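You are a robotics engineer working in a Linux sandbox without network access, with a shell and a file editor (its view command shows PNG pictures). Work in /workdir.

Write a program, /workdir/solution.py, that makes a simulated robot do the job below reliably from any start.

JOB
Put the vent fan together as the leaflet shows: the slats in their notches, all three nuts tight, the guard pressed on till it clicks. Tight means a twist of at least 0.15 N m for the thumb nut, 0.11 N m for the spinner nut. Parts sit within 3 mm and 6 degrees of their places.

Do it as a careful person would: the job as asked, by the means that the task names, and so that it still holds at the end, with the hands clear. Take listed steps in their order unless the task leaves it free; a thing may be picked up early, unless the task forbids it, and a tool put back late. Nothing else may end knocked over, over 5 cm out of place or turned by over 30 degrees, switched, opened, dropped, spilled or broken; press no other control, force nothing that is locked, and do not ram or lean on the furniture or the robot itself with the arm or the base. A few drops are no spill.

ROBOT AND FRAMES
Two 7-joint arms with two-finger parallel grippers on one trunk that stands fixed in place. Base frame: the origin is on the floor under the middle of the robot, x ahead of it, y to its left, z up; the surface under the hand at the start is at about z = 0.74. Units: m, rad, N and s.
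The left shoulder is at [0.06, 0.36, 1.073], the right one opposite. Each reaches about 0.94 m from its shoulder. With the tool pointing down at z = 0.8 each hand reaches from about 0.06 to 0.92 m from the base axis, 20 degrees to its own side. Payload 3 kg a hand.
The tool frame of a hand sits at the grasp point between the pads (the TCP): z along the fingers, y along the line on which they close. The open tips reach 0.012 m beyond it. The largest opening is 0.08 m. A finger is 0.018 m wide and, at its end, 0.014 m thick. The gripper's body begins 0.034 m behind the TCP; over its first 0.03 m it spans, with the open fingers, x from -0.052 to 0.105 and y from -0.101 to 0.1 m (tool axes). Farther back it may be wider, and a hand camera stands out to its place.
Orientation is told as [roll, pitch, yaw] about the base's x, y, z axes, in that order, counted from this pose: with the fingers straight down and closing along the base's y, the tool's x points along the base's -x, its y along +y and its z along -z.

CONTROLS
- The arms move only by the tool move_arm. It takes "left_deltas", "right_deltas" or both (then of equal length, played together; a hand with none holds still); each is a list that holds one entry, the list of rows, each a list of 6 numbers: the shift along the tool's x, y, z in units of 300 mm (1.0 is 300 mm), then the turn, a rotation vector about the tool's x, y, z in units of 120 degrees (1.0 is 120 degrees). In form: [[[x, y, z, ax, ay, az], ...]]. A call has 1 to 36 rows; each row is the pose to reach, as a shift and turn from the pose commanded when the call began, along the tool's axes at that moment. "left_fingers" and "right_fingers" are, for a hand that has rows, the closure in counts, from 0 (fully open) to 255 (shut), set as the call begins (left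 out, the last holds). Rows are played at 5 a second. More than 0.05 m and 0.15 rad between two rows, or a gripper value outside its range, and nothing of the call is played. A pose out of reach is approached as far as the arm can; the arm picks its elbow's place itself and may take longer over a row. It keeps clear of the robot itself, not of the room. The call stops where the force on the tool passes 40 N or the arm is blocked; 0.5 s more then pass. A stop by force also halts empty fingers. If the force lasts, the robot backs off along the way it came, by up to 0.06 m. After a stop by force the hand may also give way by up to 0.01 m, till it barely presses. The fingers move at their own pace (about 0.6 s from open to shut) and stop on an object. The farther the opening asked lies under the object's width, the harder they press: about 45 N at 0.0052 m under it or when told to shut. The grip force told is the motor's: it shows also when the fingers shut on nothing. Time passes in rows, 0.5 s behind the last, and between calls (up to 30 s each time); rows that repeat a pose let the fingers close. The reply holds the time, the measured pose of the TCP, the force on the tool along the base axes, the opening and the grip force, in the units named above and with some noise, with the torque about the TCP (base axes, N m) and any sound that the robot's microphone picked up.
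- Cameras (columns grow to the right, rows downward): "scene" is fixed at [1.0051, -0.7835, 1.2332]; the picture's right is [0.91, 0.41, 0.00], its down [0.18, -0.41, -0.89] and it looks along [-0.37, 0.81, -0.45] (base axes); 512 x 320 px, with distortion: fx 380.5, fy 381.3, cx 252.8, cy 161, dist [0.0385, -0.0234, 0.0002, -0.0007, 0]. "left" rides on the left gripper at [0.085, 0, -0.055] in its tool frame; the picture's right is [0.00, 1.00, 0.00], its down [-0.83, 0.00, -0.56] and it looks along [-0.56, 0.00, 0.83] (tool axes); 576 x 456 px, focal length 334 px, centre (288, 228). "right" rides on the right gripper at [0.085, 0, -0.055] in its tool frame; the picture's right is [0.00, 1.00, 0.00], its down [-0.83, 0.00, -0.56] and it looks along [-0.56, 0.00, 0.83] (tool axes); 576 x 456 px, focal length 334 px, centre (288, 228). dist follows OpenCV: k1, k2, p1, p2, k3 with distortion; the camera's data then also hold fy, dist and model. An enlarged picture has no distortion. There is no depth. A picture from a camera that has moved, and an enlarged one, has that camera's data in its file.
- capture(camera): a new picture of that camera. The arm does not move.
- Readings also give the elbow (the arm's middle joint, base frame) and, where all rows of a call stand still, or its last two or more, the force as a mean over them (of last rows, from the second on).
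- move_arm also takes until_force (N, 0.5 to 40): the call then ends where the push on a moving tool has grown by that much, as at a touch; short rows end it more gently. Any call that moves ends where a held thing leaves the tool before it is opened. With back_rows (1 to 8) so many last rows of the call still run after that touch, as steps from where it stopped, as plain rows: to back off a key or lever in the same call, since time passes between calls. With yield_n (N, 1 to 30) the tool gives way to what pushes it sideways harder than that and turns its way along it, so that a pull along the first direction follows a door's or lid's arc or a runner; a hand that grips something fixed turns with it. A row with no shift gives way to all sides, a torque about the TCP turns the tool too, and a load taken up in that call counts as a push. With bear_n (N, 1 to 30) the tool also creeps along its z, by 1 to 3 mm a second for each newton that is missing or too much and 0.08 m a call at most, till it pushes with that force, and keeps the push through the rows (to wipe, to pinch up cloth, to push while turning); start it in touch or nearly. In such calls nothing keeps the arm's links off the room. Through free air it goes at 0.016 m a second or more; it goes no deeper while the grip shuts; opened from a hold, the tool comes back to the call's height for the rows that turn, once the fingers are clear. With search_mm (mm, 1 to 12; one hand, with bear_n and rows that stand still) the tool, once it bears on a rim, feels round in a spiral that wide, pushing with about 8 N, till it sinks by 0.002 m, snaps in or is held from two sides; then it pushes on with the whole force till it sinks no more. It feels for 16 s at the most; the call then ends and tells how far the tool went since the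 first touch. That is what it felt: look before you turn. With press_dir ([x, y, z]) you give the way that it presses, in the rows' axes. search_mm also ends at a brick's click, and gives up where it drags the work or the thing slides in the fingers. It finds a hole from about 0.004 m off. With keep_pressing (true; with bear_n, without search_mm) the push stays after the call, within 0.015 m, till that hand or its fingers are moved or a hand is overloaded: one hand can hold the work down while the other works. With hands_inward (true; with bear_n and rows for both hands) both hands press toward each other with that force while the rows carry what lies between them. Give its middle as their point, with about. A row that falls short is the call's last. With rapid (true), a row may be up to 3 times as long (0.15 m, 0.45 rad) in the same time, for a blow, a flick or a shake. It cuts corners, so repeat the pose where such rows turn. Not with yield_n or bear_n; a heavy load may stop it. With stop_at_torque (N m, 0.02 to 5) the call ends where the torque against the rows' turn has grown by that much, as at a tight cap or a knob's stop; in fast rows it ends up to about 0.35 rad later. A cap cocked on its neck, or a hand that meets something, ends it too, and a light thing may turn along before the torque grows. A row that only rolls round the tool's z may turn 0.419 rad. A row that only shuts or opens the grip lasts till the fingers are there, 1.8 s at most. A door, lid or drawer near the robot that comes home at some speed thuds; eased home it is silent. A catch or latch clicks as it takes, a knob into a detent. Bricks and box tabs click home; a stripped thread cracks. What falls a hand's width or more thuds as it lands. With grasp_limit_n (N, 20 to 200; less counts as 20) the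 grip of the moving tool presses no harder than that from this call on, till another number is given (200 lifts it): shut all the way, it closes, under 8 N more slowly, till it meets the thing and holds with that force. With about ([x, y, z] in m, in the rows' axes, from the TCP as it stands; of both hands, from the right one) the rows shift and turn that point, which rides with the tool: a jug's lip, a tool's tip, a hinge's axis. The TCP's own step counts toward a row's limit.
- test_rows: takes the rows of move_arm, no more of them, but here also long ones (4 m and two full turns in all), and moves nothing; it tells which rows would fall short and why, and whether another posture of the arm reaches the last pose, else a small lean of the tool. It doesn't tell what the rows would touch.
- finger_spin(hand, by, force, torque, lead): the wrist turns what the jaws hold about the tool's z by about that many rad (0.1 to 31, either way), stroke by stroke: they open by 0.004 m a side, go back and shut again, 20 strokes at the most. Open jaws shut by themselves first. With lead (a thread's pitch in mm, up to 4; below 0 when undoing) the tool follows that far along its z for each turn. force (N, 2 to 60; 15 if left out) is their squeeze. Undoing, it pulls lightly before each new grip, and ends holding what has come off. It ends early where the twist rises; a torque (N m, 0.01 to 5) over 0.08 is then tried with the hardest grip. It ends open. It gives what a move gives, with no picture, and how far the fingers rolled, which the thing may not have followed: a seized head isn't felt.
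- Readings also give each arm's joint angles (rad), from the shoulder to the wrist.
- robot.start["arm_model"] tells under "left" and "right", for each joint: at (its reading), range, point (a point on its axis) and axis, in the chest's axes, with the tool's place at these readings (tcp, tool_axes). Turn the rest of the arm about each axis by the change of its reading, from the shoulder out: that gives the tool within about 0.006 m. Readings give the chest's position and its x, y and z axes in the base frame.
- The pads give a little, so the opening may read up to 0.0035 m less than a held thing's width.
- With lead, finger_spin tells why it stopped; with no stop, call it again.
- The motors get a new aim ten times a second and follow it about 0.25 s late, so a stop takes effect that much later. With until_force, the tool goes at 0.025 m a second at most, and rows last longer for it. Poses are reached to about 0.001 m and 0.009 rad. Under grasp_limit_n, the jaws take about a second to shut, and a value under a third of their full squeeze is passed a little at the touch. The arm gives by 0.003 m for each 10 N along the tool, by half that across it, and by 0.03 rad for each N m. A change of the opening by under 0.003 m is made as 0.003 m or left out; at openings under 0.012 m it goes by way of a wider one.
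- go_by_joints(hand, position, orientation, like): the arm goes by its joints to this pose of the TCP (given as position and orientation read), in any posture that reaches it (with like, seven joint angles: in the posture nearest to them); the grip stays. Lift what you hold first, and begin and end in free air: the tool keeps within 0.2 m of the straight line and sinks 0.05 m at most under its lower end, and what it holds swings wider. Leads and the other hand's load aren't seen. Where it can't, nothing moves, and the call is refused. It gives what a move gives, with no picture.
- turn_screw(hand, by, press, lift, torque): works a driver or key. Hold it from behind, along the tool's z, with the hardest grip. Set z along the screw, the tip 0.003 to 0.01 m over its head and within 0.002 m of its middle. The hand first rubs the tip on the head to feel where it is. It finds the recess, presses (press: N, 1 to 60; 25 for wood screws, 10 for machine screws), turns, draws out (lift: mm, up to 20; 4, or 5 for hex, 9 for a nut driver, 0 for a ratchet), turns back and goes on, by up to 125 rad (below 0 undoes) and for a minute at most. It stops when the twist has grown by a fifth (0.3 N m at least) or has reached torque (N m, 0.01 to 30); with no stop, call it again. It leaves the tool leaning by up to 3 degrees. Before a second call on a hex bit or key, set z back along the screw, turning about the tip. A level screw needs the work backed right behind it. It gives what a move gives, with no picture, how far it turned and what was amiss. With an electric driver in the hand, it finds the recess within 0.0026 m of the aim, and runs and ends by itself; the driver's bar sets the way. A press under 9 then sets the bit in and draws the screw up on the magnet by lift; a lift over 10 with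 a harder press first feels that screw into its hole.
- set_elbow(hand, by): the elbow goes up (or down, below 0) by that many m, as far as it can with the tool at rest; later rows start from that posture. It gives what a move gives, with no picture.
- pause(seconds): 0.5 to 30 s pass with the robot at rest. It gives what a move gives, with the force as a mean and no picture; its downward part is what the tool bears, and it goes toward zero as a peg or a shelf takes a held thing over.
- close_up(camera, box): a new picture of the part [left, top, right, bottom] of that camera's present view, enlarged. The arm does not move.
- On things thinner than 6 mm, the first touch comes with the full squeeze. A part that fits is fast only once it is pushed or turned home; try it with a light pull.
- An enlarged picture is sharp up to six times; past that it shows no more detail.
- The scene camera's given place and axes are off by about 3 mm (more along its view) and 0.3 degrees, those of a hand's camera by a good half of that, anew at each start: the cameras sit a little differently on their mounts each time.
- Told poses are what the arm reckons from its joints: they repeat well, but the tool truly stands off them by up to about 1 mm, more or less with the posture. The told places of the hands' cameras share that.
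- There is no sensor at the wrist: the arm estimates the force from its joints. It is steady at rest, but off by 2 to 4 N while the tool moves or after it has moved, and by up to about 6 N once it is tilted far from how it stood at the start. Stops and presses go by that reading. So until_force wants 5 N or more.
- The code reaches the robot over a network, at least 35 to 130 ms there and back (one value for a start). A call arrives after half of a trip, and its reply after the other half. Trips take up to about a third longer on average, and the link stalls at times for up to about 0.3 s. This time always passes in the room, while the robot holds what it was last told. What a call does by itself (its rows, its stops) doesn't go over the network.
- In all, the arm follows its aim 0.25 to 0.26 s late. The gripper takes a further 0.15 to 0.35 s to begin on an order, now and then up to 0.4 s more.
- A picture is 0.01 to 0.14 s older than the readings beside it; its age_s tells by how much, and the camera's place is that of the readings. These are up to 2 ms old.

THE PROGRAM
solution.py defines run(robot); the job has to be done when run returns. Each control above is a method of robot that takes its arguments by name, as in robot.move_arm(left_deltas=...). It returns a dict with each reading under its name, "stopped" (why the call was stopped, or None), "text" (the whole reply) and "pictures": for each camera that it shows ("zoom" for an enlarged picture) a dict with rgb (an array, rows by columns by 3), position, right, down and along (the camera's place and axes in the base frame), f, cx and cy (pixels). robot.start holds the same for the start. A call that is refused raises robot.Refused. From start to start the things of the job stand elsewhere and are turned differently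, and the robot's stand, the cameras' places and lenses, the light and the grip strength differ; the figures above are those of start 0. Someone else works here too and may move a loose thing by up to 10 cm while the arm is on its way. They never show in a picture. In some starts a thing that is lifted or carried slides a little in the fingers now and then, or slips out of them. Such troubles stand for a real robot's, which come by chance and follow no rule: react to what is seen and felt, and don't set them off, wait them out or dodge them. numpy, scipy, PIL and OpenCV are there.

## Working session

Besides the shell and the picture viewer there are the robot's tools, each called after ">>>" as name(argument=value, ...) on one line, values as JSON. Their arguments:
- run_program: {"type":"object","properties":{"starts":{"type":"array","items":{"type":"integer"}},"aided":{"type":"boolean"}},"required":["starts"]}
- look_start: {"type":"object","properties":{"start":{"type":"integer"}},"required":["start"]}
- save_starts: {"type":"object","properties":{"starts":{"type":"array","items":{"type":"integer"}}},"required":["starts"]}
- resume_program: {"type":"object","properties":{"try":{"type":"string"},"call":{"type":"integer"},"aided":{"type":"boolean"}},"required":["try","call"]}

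Start 0 reads:
time_s: 0.0
left_position: [0.5516, 0.4275, 1.0387]
left_orientation: [0.0, 0.0, 0.002]
left_ft_force: [0.0, 0.0, 0.0]
left_ft_torque: [-0.01, 0.0, -0.01]
left_opening: 0.0799
left_gripper_force: 0.2
left_joint angles: [-0.141, -0.115, 0.005, 2.292, 0.002, 0.965, -0.136]
left_elbow: [0.1051, 0.366, 1.396]
right_position: [0.5294, -0.1001, 1.0001]
right_orientation: [0.0, 0.0, 0.0]
right_ft_force: [-0.1, 0.1, -0.1]
right_ft_torque: [-0.01, -0.01, 0.0]
right_opening: 0.0799
right_gripper_force: 0.1
right_joint angles: [0.424, 0.051, 0.082, 2.201, -0.005, 0.89, 0.51]
right_elbow: [0.1461, -0.314, 1.3841]
chest position: [-0.0002, 0.0, 1.0731]
chest axes: [[1.0, 0.0, 0.0], [0.0, 1.0, 0.0], [0.0, 0.0, 1.0]]
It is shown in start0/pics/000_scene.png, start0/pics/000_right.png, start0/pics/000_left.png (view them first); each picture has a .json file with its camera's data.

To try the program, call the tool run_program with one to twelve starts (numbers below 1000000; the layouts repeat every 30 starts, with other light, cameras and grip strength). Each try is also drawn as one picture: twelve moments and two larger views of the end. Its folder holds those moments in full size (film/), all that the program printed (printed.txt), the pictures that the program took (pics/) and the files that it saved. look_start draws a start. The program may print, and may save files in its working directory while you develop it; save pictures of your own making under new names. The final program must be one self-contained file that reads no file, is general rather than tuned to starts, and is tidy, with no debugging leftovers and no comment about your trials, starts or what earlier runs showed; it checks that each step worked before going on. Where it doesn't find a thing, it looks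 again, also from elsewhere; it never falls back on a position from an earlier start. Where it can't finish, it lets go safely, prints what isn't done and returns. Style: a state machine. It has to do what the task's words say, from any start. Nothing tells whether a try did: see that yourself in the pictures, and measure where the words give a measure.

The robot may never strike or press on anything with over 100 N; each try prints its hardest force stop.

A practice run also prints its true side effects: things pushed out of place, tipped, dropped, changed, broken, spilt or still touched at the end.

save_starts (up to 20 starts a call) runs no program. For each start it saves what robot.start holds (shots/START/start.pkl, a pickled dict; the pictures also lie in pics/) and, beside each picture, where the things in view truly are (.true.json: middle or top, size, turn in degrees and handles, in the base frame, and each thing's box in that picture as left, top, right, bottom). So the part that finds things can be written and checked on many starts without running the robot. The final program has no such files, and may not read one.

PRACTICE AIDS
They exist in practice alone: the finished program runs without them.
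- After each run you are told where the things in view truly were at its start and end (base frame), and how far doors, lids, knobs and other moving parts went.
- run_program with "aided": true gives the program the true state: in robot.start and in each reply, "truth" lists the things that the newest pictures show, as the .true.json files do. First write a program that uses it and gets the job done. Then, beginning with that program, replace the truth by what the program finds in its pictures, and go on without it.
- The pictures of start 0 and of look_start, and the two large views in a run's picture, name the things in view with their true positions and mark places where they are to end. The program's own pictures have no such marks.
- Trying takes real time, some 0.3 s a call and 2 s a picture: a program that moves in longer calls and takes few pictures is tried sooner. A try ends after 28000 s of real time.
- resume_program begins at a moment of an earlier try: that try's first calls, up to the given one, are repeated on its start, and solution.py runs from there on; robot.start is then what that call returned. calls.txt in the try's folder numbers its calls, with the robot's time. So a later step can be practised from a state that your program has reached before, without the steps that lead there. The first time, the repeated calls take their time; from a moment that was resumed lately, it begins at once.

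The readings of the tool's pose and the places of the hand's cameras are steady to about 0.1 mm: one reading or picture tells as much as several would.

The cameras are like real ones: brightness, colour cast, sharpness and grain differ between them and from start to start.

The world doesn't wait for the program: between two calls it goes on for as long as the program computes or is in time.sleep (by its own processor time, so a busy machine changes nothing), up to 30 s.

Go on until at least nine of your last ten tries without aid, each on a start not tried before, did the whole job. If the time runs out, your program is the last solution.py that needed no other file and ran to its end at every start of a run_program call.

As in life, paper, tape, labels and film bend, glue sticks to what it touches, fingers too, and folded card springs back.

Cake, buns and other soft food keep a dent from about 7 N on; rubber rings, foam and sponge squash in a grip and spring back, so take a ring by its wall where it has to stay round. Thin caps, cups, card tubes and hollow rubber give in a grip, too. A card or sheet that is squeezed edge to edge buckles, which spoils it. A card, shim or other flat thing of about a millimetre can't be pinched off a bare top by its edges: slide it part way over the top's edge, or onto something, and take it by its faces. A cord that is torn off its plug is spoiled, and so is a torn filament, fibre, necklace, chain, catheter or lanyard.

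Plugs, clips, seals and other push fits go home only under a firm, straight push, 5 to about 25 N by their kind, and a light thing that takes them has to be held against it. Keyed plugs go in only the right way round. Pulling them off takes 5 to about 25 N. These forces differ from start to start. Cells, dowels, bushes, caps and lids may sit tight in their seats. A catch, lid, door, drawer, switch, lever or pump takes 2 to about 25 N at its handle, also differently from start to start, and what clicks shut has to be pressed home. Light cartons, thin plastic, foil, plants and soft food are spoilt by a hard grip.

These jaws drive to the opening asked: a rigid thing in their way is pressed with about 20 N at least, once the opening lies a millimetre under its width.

```bash
cd /workdir; ls -laR . | head -50; cat start0/pics/*.json; nproc; free -g; python3 -c "import cv2, scipy, numpy; print(cv2.__version__, scipy.__version__, numpy.__version__)"
```

```text
.:
total 16
drwxr-xr-x  4 agent agent 4096 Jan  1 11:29 .
drwxr-xr-x 22 root  root  4096 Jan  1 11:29 ..
drwxr-xr-x  2 agent agent 4096 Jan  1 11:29 pics
drwxr-xr-x  3 agent agent 4096 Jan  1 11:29 start0

./pics:
total 8
drwxr-xr-x 2 agent agent 4096 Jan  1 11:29 .
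drwxr-xr-x 4 agent agent 4096 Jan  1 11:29 ..

./start0:
total 12
drwxr-xr-x 3 agent agent 4096 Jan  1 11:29 .
drwxr-xr-x 4 agent agent 4096 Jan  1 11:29 ..
drwxr-xr-x 2 agent agent 4096 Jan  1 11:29 pics

./start0/pics:
total 1024
drwxr-xr-x 2 agent agent   4096 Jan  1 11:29 .
drwxr-xr-x 3 agent agent   4096 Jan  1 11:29 ..
-rw-r--r-- 1 agent agent    194 Jan  1  1970 000_left.json
-rw-r--r-- 1 agent agent 398673 Jan  1  1970 000_left.png
-rw-r--r-- 1 agent agent    196 Jan  1  1970 000_right.json
-rw-r--r-- 1 agent agent 375483 Jan  1  1970 000_right.png
-rw-r--r-- 1 agent agent    274 Jan  1  1970 000_scene.json
-rw-r--r-- 1 agent agent 247217 Jan  1  1970 000_scene.png
{"position": [0.4666, 0.4282, 1.0935], "right": [-0.001, 1.0, -0.0002], "down": [0.8267, 0.001, 0.5626], "along": [0.5626, 0.0004, -0.8267], "f": 333.6, "cx": 288.0, "cy": 228.0, "age_s": 0.027}{"position": [0.4449, -0.1001, 1.0549], "right": [0.0007, 1.0, 0.0009], "down": [0.8266, -0.0011, 0.5629], "along": [0.5629, 0.0004, -0.8266], "f": 333.6, "cx": 288.0, "cy": 228.0, "age_s": 0.025}{"position": [1.0051, -0.7835, 1.2332], "right": [0.9112, 0.412, 0.0], "down": [0.185, -0.4092, -0.8935], "along": [-0.3681, 0.8141, -0.449], "f": 380.5, "cx": 252.8, "cy": 161.0, "fy": 381.3, "dist": [0.0385, -0.0234, 0.0002, -0.0007, 0], "model": "radial", "age_s": 0.121}2
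               total        used        free      shared  buff/cache   available
Mem:               3           0           3           0           0           3
Swap:              0           0           0
4.12.0 1.16.1 2.3.5
```

View /workdir/start0/pics/000_scene.png

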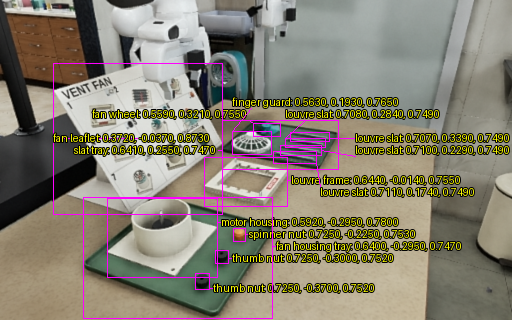

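View /workdir/start0/pics/000_right.png

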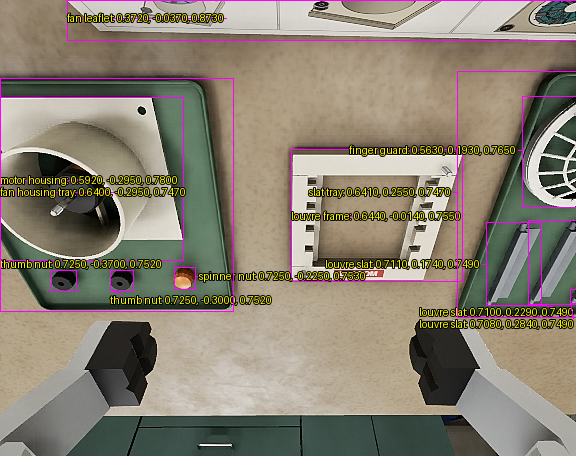

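View /workdir/start0/pics/000_left.png

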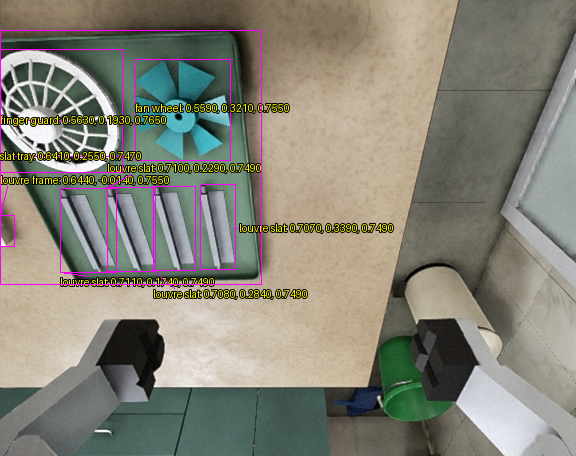

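```bash
cd /workdir; cat > solution.py <<'EOF'
import numpy as np, pickle
from PIL import Image
def run(robot):
    print({k:v for k,v in robot.start.items() if k not in('pictures',)})
    def cu(cam,box,name):
        r=robot.close_up(camera=cam,box=box)
        p=r['pictures']['zoom']
        print(name,p['rgb'].shape,{k:v for k,v in p.items() if k!='rgb'})
        Image.fromarray(p['rgb']).save(name+'.png')
        return r
    r=cu('scene',[50,55,230,215],'leaf')
    print(r['text'])
    cu('scene',[55,60,145,140],'leaf1')
    cu('scene',[110,60,200,140],'leaf2')
    cu('scene',[80,130,170,210],'leaf3')
    cu('scene',[140,110,230,190],'leaf4')
    cu('scene',[100,190,260,300],'hous')
    cu('scene',[195,145,295,215],'frame')
    cu('scene',[215,110,345,175],'tray')
    cu('right',[0,80,240,310],'r_h')
    cu('right',[280,130,480,300],'r_f')
    cu('left',[0,30,260,290],'l_t')
EOF
```

```text
(no output)
```

>>> run_program(starts=[0], aided=true)

```text
start 0: the program ran to its end; ended at 2 s after 11 calls; force stops 0; side effects: none; picture: runs/001_start0/film.png
truly, at the start (base frame, m): louvre frame middle [0.644, -0.014, 0.755], turned 90.0 degrees; louvre slat middle [0.711, 0.174, 0.749], turned -178.0 degrees; louvre slat middle [0.71, 0.229, 0.749], turned -178.0 degrees; louvre slat middle [0.708, 0.284, 0.749], turned -178.0 degrees; louvre slat middle [0.707, 0.339, 0.749], turned -178.0 degrees; motor housing middle [0.592, -0.295, 0.78], turned 90.0 degrees; fan wheel middle [0.559, 0.321, 0.755], turned 92.0 degrees; thumb nut middle [0.725, -0.37, 0.752], turned 90.0 degrees; thumb nut middle [0.725, -0.3, 0.752], turned 90.0 degrees; spinner nut middle [0.725, -0.225, 0.753], turned 90.0 degrees; finger guard middle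 [0.563, 0.193, 0.765], turned 92.0 degrees; fan leaflet middle [0.372, -0.037, 0.873], turned 89.0 degrees; fan housing tray middle [0.64, -0.295, 0.747], turned 90.0 degrees; slat tray middle [0.641, 0.255, 0.747], turned 92.0 degrees
truly, at the end (base frame, m): louvre frame middle [0.644, -0.014, 0.755], turned 90.0 degrees; louvre slat middle [0.711, 0.174, 0.749], turned -178.0 degrees; louvre slat middle [0.71, 0.229, 0.749], turned -178.0 degrees; louvre slat middle [0.708, 0.284, 0.749], turned -178.0 degrees; louvre slat middle [0.707, 0.339, 0.749], turned -178.0 degrees; motor housing middle [0.592, -0.295, 0.78], turned 90.0 degrees; fan wheel middle [0.559, 0.321, 0.755], turned 92.0 degrees; thumb nut middle [0.725, -0.37, 0.752], turned 90.0 degrees; thumb nut middle [0.725, -0.3, 0.752], turned 90.0 degrees; spinner nut middle [0.725, -0.225, 0.753], turned 90.0 degrees; finger guard middle [0.563, 0.193, 0.765], turned 92.0 degrees; fan leaflet middle [0.372, -0.037, 0.873], turned 89.0 degrees; fan housing tray middle [0.64, -0.295, 0.747], turned 90.0 degrees; slat tray middle [0.641, 0.255, 0.747], turned 92.0 degrees
332]), 'right': array([0.9112, 0.412 , 0.    ]), 'down': array([ 0.185 , -0.4092, -0.8935]), 'along': array([-0.3681,  0.8141, -0.449 ]), 'f': 1532.3, 'cx': 866.1, 'cy': 403.7, 'age_s': 0.084}
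leaf2 (320, 512, 3) {'position': array([ 1.0051, -0.7835,  1.2332]), 'right': array([0.9112, 0.412 , 0.    ]), 'down': array([ 0.185 , -0.4092, -0.8935]), 'along': array([-0.3681,  0.8141, -0.449 ]), 'f': 1530.8, 'cx': 647.3, 'cy': 403.9, 'age_s': 0.11}
leaf3 (320, 512, 3) {'position': array([ 1.0051, -0.7835,  1.2332]), 'right': array([0.9112, 0.412 , 0.    ]), 'down': array([ 0.185 , -0.4092, -0.8935]), 'along': array([-0.3681,  0.8141, -0.449 ]), 'f': 1529.2, 'cx': 766.3, 'cy': 123.8, 'age_s': 0.069}
leaf4 (320, 512, 3) {'position': array([ 1.0051, -0.7835,  1.2332]), 'right': array([0.9112, 0.412 , 0.    ]), 'down': array([ 0.185 , -0.4092, -0.8935]), 'along': array([-0.3681,  0.8141, -0.449 ]), 'f': 1527.7, 'cx': 527.2, 'cy': 203.9, 'age_s': 0.096}
hous (320, 512, 3) {'position': array([ 1.0051, -0.7835,  1.2332]), 'right': array([0.9112, 0.412 , 0.    ]), 'down': array([ 0.185 , -0.4092, -0.8935]), 'along': array([-0.3681,  0.8141, -0.449 ]), 'f': 1113.8, 'cx': 467.5, 'cy': -84.2, 'age_s': 0.122}
frame (320, 512, 3) {'position': array([ 1.0051, -0.7835,  1.2332]), 'right': array([0.9112, 0.412 , 0.    ]), 'down': array([ 0.185 , -0.4092, -0.8935]), 'along': array([-0.3681,  0.8141, -0.449 ]), 'f': 1745.7, 'cx': 291.5, 'cy': 73.0, 'age_s': 0.091}
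tray (320, 512, 3) {'position': array([ 1.0051, -0.7835,  1.2332]), 'right': array([0.9112, 0.412 , 0.    ]), 'down': array([ 0.185 , -0.4092, -0.8935]), 'along': array([-0.3681,  0.8141, -0.449 ]), 'f': 1501.0, 'cx': 148.9, 'cy': 232.5, 'age_s': 0.128}
r_h (456, 576, 3) {'position': array([ 0.4449, -0.1001,  1.0548]), 'right': array([6.e-04, 1.e+00, 1.e-03]), 'down': array([ 0.8266, -0.001 ,  0.5628]), 'along': array([ 5.628e-01,  5.000e-04, -8.266e-01]), 'f': 661.3, 'cx': 571.0, 'cy': 293.4, 'age_s': 0.034}
r_f (456, 576, 3) {'position': array([ 0.4449, -0.1001,  1.0548]), 'right': array([5.e-04, 1.e+00, 1.e-03]), 'down': array([ 0.8266, -0.001 ,  0.5628]), 'along': array([ 5.628e-01,  5.000e-04, -8.266e-01]), 'f': 894.7, 'cx': 41.2, 'cy': 262.9, 'age_s': 0.04}
l_t (456, 576, 3) {'position': array([0.4666, 0.4282, 1.0935]), 'right': array([-1.2e-03,  1.0e+00, -3.0e-04]), 'down': array([0.8267, 0.0012, 0.5626]), 'along': array([ 5.626e-01,  4.000e-04, -8.267e-01]), 'f': 585.0, 'cx': 505.1, 'cy': 347.3, 'age_s': 0.047}
```

>>> save_starts(starts=[0,1,2,3,4,5,6,7,8,9,10,11,12,13,14])

```text
shots/0: start.pkl, pics/000_scene.true.json, pics/000_right.true.json, pics/000_left.true.json
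shots/1: start.pkl, pics/000_scene.true.json, pics/000_right.true.json, pics/000_left.true.json
shots/2: start.pkl, pics/000_scene.true.json, pics/000_right.true.json, pics/000_left.true.json
shots/3: start.pkl, pics/000_scene.true.json, pics/000_right.true.json, pics/000_left.true.json
shots/4: start.pkl, pics/000_scene.true.json, pics/000_right.true.json, pics/000_left.true.json
shots/5: start.pkl, pics/000_scene.true.json, pics/000_right.true.json, pics/000_left.true.json
shots/6: start.pkl, pics/000_scene.true.json, pics/000_right.true.json, pics/000_left.true.json
shots/7: start.pkl, pics/000_scene.true.json, pics/000_right.true.json, pics/000_left.true.json
shots/8: start.pkl, pics/000_scene.true.json, pics/000_right.true.json, pics/000_left.true.json
shots/9: start.pkl, pics/000_scene.true.json, pics/000_right.true.json, pics/000_left.true.json
shots/10: start.pkl, pics/000_scene.true.json, pics/000_right.true.json, pics/000_left.true.json
shots/11: start.pkl, pics/000_scene.true.json, pics/000_right.true.json, pics/000_left.true.json
shots/12: start.pkl, pics/000_scene.true.json, pics/000_right.true.json, pics/000_left.true.json
shots/13: start.pkl, pics/000_scene.true.json, pics/000_right.true.json, pics/000_left.true.json
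shots/14: start.pkl, pics/000_scene.true.json, pics/000_right.true.json, pics/000_left.true.json
```

```bash
cd /workdir; ls -R runs | head -50; cat runs/001_start0/printed.txt | head -30; cat shots/0/pics/000_scene.true.json
```

```text
runs:
001_start0

runs/001_start0:
calls.txt
film
film.png
frame.png
hous.png
l_t.png
leaf.png
leaf1.png
leaf2.png
leaf3.png
leaf4.png
pics
printed.txt
r_f.png
r_h.png
solution.py
tray.png

runs/001_start0/film:
00_0s.png
01_0s.png
02_0s.png
03_0s.png
04_0s.png
05_0s.png
06_2s.png
07_2s.png
08_2s.png
09_2s.png
10_2s.png
11_2s.png

runs/001_start0/pics:
000_left.json
000_left.png
000_right.json
000_right.png
000_scene.json
000_scene.png
001_zoom.json
001_zoom.png
002_zoom.json
002_zoom.png
003_zoom.json
003_zoom.png
004_zoom.json
{'stopped': None, 'text': 'time_s: 0.0\nleft_position: [0.5516, 0.4275, 1.0387]\nleft_orientation: [0.0, 0.0, 0.002]\nleft_ft_force: [0.0, 0.0, 0.0]\nleft_ft_torque: [-0.01, 0.0, -0.01]\nleft_opening: 0.0799\nleft_gripper_force: 0.2\nleft_joint angles: [-0.141, -0.115, 0.005, 2.292, 0.002, 0.965, -0.136]\nleft_elbow: [0.1051, 0.366, 1.396]\nright_position: [0.5294, -0.1001, 1.0001]\nright_orientation: [0.0, 0.0, 0.0]\nright_ft_force: [-0.1, 0.1, -0.1]\nright_ft_torque: [-0.01, -0.01, 0.0]\nright_opening: 0.0799\nright_gripper_force: 0.1\nright_joint angles: [0.424, 0.051, 0.082, 2.201, -0.005, 0.89, 0.51]\nright_elbow: [0.1461, -0.314, 1.3841]\nchest position: [-0.0002, 0.0, 1.0731]\nchest axes: [[1.0, 0.0, 0.0], [0.0, 1.0, 0.0], [0.0, 0.0, 1.0]]', 'time_s': 0.0, 'left_position': [0.5516, 0.4275, 1.0387], 'left_orientation': [0.0, 0.0, 0.002], 'left_ft_force': [0.0, 0.0, 0.0], 'left_ft_torque': [-0.01, 0.0, -0.01], 'left_opening': 0.0799, 'left_gripper_force': 0.2, 'left_joint angles': [-0.141, -0.115, 0.005, 2.292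, 0.002, 0.965, -0.136], 'left_elbow': [0.1051, 0.366, 1.396], 'right_position': [0.5294, -0.1001, 1.0001], 'right_orientation': [0.0, 0.0, 0.0], 'right_ft_force': [-0.1, 0.1, -0.1], 'right_ft_torque': [-0.01, -0.01, 0.0], 'right_opening': 0.0799, 'right_gripper_force': 0.1, 'right_joint angles': [0.424, 0.051, 0.082, 2.201, -0.005, 0.89, 0.51], 'right_elbow': [0.1461, -0.314, 1.3841], 'chest position': [-0.0002, 0.0, 1.0731], 'chest axes': [[1.0, 0.0, 0.0], [0.0, 1.0, 0.0], [0.0, 0.0, 1.0]], 'truth': [{'name': 'louvre frame', 'centre': [0.644, -0.014, 0.755], 'size': [0.16, 0.16, 0.03], 'yaw': 90.0, 'tilt': 0, 'foot_top_z': [0.74, 0.77]}, {'name': 'louvre slat', 'centre': [0.711, 0.174, 0.749], 'size': [0.128, 0.026, 0.01], 'yaw': -178.0, 'tilt': 0, 'foot_top_z': [0.744, 0.753]}, {'name': 'louvre slat', 'centre': [0.71, 0.229, 0.749], 'size': [0.128, 0.026, 0.01], 'yaw': -178.0, 'tilt': 0, 'foot_top_z': [0.744, 0.753]}, {'name': 'louvre slat', 'centre': [0.708, 0.284, 0.749], 'size': [0.128, 0.026, 0.01], 'yaw': -178.0, 'tilt': 0, 'foot_top_z': [0.744, 0.753]}, {'name': 'louvre slat', 'centre': [0.707, 0.339, 0.749], 'size': [0.128, 0.026, 0.01], 'yaw': -178.0, 'tilt': 0, 'foot_top_z': [0.744, 0.753]}, {'name': 'motor housing', 'centre': [0.592, -0.295, 0.78], 'size': [0.154, 0.154, 0.072], 'yaw': 90.0, 'tilt': 0, 'foot_top_z': [0.744, 0.816]}, {'name': 'fan wheel', 'centre': [0.559, 0.321, 0.755], 'size': [0.091, 0.096, 0.022], 'yaw': 92.0, 'tilt': 0, 'foot_top_z': [0.744, 0.766]}, {'name': 'thumb nut', 'centre': [0.725, -0.37, 0.752], 'size': [0.023, 0.023, 0.017], 'yaw': 90.0, 'tilt': 0, 'foot_top_z': [0.744, 0.761]}, {'name': 'thumb nut', 'centre': [0.725, -0.3, 0.752], 'size': [0.023, 0.023, 0.017], 'yaw': 90.0, 'tilt': 0, 'foot_top_z': [0.744, 0.761]}, {'name': 'spinner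 nut', 'centre': [0.725, -0.225, 0.753], 'size': [0.023, 0.023, 0.018], 'yaw': 90.0, 'tilt': 0, 'foot_top_z': [0.744, 0.762]}, {'name': 'finger guard', 'centre': [0.563, 0.193, 0.765], 'size': [0.12, 0.12, 0.042], 'yaw': 92.0, 'tilt': 0, 'foot_top_z': [0.744, 0.786]}, {'name': 'fan leaflet', 'centre': [0.372, -0.037, 0.873], 'size': [0.42, 0.193, 0.265], 'yaw': 89.0, 'tilt': 0, 'foot_top_z': [0.74, 1.005]}, {'name': 'fan housing tray', 'centre': [0.64, -0.295, 0.747], 'size': [0.25, 0.28, 0.014], 'yaw': 90.0, 'tilt': 0, 'foot_top_z': [0.74, 0.754]}, {'name': 'slat tray', 'centre': [0.641, 0.255, 0.747], 'size': [0.26, 0.3, 0.014], 'yaw': 92.0, 'tilt': 0, 'foot_top_z': [0.74, 0.754]}], 'arm_model': {'left': {'at': [-0.14172, -0.11537, 0.00489, 2.29109, 0.00105, 0.96569, -0.13631], 'range': [[-2.86234, 2.86234], [-1.72788, 1.72788], [-2.86234, 2.86234], [0.10472, 3.03687], [-2.86234, 2.86234], [-0.57596, 3.12414], [-3.64774, 2.07694]], 'point': [[0.06, 0.36, 0.0], [0.06, 0.36, 0.0], [0.024, 0.3549, 0.3139], [0.1052, 0.366, 0.3234], [0.4645, 0.4156, 0.1729], [0.4645, 0.4156, 0.1729], [0.5517, 0.4277, 0.0659]], 'axis': [[0.0, 0.0, -1.0], [-0.1412, 0.99, 0.0], [0.1139, 0.0163, -0.9934], [-0.1365, 0.9906, 0.0006], [-0.8148, -0.1126, 0.5687], [-0.1371, 0.9906, -0.0003], [-0.0002, 0.0003, 1.0]], 'slides': [False, False, False, False, False, False, False], 'tcp': [0.5518, 0.4276, -0.0341], 'tool_axes': [[-1.0, -0.0012, -0.0002], [-0.0012, 1.0, -0.0003], [0.0002, -0.0003, -1.0]]}, 'right': {'at': [0.42429, 0.04992, 0.08168, 2.20156, -0.00489, 0.88959, 0.50946], 'range': [[-2.86234, 2.86234], [-1.72788, 1.72788], [-2.86234, 2.86234], [0.10472, 3.03687], [-2.86234, 2.86234], [-0.57596, 3.12414], [-3.64774, 2.07694]], 'point': [[0.06, -0.36, 0.0], [0.06, -0.36, 0.0], [0.0744, -0.3535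, 0.3156], [0.1465, -0.3136, 0.3115], [0.4526, -0.1431, 0.134], [0.4526, -0.1431, 0.134], [0.5295, -0.1002, 0.027]], 'axis': [[0.0, 0.0, 1.0], [-0.4117, 0.9113, 0.0], [0.0455, 0.0206, 0.9988], [-0.4846, 0.8747, 0.0041], [0.6786, 0.3789, -0.6293], [-0.4873, 0.8732, 0.0003], [0.0005, 0.0006, -1.0]], 'slides': [False, False, False, False, False, False, False], 'tcp': [0.5295, -0.1001, -0.073], 'tool_axes': [[-1.0, 0.0005, -0.0005], [0.0005, 1.0, 0.0006], [0.0005, 0.0006, -1.0]]}}}
leaf (320, 512, 3) {'position': array([ 1.0051, -0.7835,  1.2332]), 'right': array([0.9112, 0.412 , 0.    ]), 'down': array([ 0.185 , -0.4092, -0.8935]), 'along': array([-0.3681,  0.8141, -0.449 ]), 'f': 764.6, 'cx': 480.5, 'cy': 211.7, 'age_s': 0.124}
2.01 times; it has an f, cx and cy of its own
leaf1 (320, 512, 3) {'position': array([ 1.0051, -0.7835,  1.2332]), 'right': array([0.9112, 0.412 , 0.    ]), 'down': array([ 0.185 , -0.4092, -0.8935]), 'along': array([-0.3681,  0.8141, -0.449 ]), 'f': 1532.3, 'cx': 866.1, 'cy': 403.7, 'age_s': 0.084}
leaf2 (320, 512, 3) {'position': array([ 1.0051, -0.7835,  1.2332]), 'right': array([0.9112, 0.412 , 0.    ]), 'down': array([ 0.185 , -0.4092, -0.8935]), 'along': array([-0.3681,  0.8141, -0.449 ]), 'f': 1530.8, 'cx': 647.3, 'cy': 403.9, 'age_s': 0.11}
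leaf3 (320, 512, 3) {'position': array([ 1.0051, -0.7835,  1.2332]), 'right': array([0.9112, 0.412 , 0.    ]), 'down': array([ 0.185 , -0.4092, -0.8935]), 'along': array([-0.3681,  0.8141, -0.449 ]), 'f': 1529.2, 'cx': 766.3, 'cy': 123.8, 'age_s': 0.069}
leaf4 (320, 512, 3) {'position': array([ 1.0051, -0.7835,  1.2332]), 'right': array([0.9112, 0.412 , 0.    ]), 'down': array([ 0.185 , -0.4092, -0.8935]), 'along': array([-0.3681,  0.8141, -0.449 ]), 'f': 1527.7, 'cx': 527.2, 'cy': 203.9, 'age_s': 0.096}
hous (320, 512, 3) {'position': array([ 1.0051, -0.7835,  1.2332]), 'right': array([0.9112, 0.412 , 0.    ]), 'down': array([ 0.185 , -0.4092, -0.8935]), 'along': array([-0.3681,  0.8141, -0.449 ]), 'f': 1113.8, 'cx': 467.5, 'cy': -84.2, 'age_s': 0.122}
frame (320, 512, 3) {'position': array([ 1.0051, -0.7835,  1.2332]), 'right': array([0.9112, 0.412 , 0.    ]), 'down': array([ 0.185 , -0.4092, -0.8935]), 'along': array([-0.3681,  0.8141, -0.449 ]), 'f': 1745.7, 'cx': 291.5, 'cy': 73.0, 'age_s': 0.091}
tray (320, 512, 3) {'position': array([ 1.0051, -0.7835,  1.2332]), 'right': array([0.9112, 0.412 , 0.    ]), 'down': array([ 0.185 , -0.4092, -0.8935]), 'along': array([-0.3681,  0.8141, -0.449 ]), 'f': 1501.0, 'cx': 148.9, 'cy': 232.5, 'age_s': 0.128}
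r_h (456, 576, 3) {'position': array([ 0.4449, -0.1001,  1.0548]), 'right': array([6.e-04, 1.e+00, 1.e-03]), 'down': array([ 0.8266, -0.001 ,  0.5628]), 'along': array([ 5.628e-01,  5.000e-04, -8.266e-01]), 'f': 661.3, 'cx': 571.0, 'cy': 293.4, 'age_s': 0.034}
r_f (456, 576, 3) {'position': array([ 0.4449, -0.1001,  1.0548]), 'right': array([5.e-04, 1.e+00, 1.e-03]), 'down': array([ 0.8266, -0.001 ,  0.5628]), 'along': array([ 5.628e-01,  5.000e-04, -8.266e-01]), 'f': 894.7, 'cx': 41.2, 'cy': 262.9, 'age_s': 0.04}
l_t (456, 576, 3) {'position': array([0.4666, 0.4282, 1.0935]), 'right': array([-1.2e-03,  1.0e+00, -3.0e-04]), 'down': array([0.8267, 0.0012, 0.5626]), 'along': array([ 5.626e-01,  4.000e-04, -8.267e-01]), 'f': 585.0, 'cx': 505.1, 'cy': 347.3, 'age_s': 0.047}
{"time_s": 0.0, "things": [{"name": "louvre frame", "centre": [0.644, -0.014, 0.755], "size": [0.16, 0.16, 0.03], "yaw": 90.0, "tilt": 0, "foot_top_z": [0.74, 0.77], "box": [204, 157, 287, 206]}, {"name": "louvre slat", "centre": [0.711, 0.174, 0.749], "size": [0.128, 0.026, 0.01], "yaw": -178.0, "tilt": 0, "foot_top_z": [0.744, 0.753], "box": [273, 151, 316, 163]}, {"name": "louvre slat", "centre": [0.71, 0.229, 0.749], "size": [0.128, 0.026, 0.01], "yaw": -178.0, "tilt": 0, "foot_top_z": [0.744, 0.753], "box": [280, 145, 321, 155]}, {"name": "louvre slat", "centre": [0.708, 0.284, 0.749], "size": [0.128, 0.026, 0.01], "yaw": -178.0, "tilt": 0, "foot_top_z": [0.744, 0.753], "box": [285, 138, 325, 147]}, {"name": "louvre slat", "centre": [0.707, 0.339, 0.749], "size": [0.128, 0.026, 0.01], "yaw": -178.0, "tilt": 0, "foot_top_z": [0.744, 0.753], "box": [290, 132, 329, 141]}, {"name": "motor housing", "centre": [0.592, -0.295, 0.78], "size": [0.154, 0.154, 0.072], "yaw": 90.0, "tilt": 0, "foot_top_z": [0.744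, 0.816], "box": [107, 198, 217, 277]}, {"name": "fan wheel", "centre": [0.559, 0.321, 0.755], "size": [0.091, 0.096, 0.022], "yaw": 92.0, "tilt": 0, "foot_top_z": [0.744, 0.766], "box": [253, 123, 280, 136]}, {"name": "thumb nut", "centre": [0.725, -0.37, 0.752], "size": [0.023, 0.023, 0.017], "yaw": 90.0, "tilt": 0, "foot_top_z": [0.744, 0.761], "box": [195, 273, 209, 289]}, {"name": "thumb nut", "centre": [0.725, -0.3, 0.752], "size": [0.023, 0.023, 0.017], "yaw": 90.0, "tilt": 0, "foot_top_z": [0.744, 0.761], "box": [215, 250, 228, 263]}, {"name": "spinner nut", "centre": [0.725, -0.225, 0.753], "size": [0.023, 0.023, 0.018], "yaw": 90.0, "tilt": 0, "foot_top_z": [0.744, 0.762], "box": [233, 228, 245, 241]}, {"name": "finger guard", "centre": [0.563, 0.193, 0.765], "size": [0.12, 0.12, 0.042], "yaw": 92.0, "tilt": 0, "foot_top_z": [0.744, 0.786], "box": [232, 131, 271, 154]}, {"name": "fan leaflet", "centre": [0.372, -0.037, 0.873], "size": [0.42, 0.193, 0.265], "yaw": 89.0, "tilt": 0, "foot_top_z": [0.74, 1.005], "box": [53, 63, 222, 214]}, {"name": "fan housing tray", "centre": [0.64, -0.295, 0.747], "size": [0.25, 0.28, 0.014], "yaw": 90.0, "tilt": 0, "foot_top_z": [0.74, 0.754], "box": [83, 197, 272, 318]}, {"name": "slat tray", "centre": [0.641, 0.255, 0.747], "size": [0.26, 0.3, 0.014], "yaw": 92.0, "tilt": 0, "foot_top_z": [0.74, 0.754], "box": [222, 120, 338, 169]}]}
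```

View /workdir/runs/001_start0/film.png

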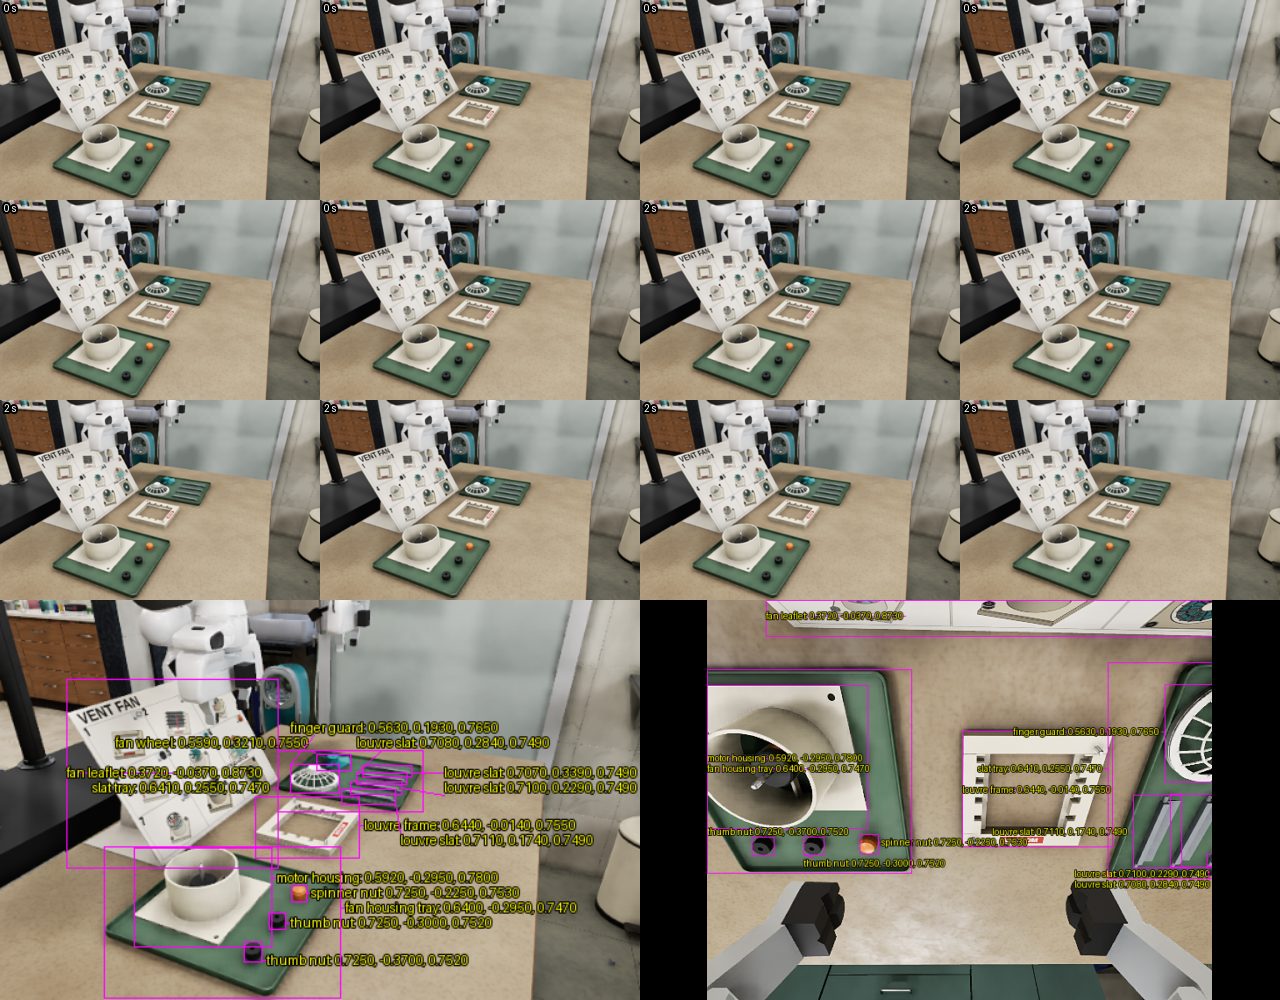

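```bash
cd /workdir; cat > mont.py <<'EOF'
import sys
from PIL import Image
def mont(files,out,cols=2,scale=1.0):
    ims=[Image.open(f).convert('RGB') for f in files]
    ims=[i.resize((int(i.width*scale),int(i.height*scale)),Image.LANCZOS) if scale!=1 else i for i in ims]
    w=max(i.width for i in ims);h=max(i.height for i in ims)
    rows=(len(ims)+cols-1)//cols
    m=Image.new('RGB',(w*cols,h*rows))
    for k,i in enumerate(ims): m.paste(i,((k%cols)*w,(k//cols)*h))
    m.save(out)
if __name__=='__main__':
    mont(sys.argv[4:],sys.argv[1],int(sys.argv[2]),float(sys.argv[3]))
EOF
cd runs/001_start0; python3 ../../mont.py /tmp/a.png 2 1.5 leaf1.png leaf2.png leaf3.png leaf4.png;  python3 ../../mont.py /tmp/b.png 3 1 hous.png frame.png tray.png r_h.png r_f.png l_t.png
```

```text
(no output)
```

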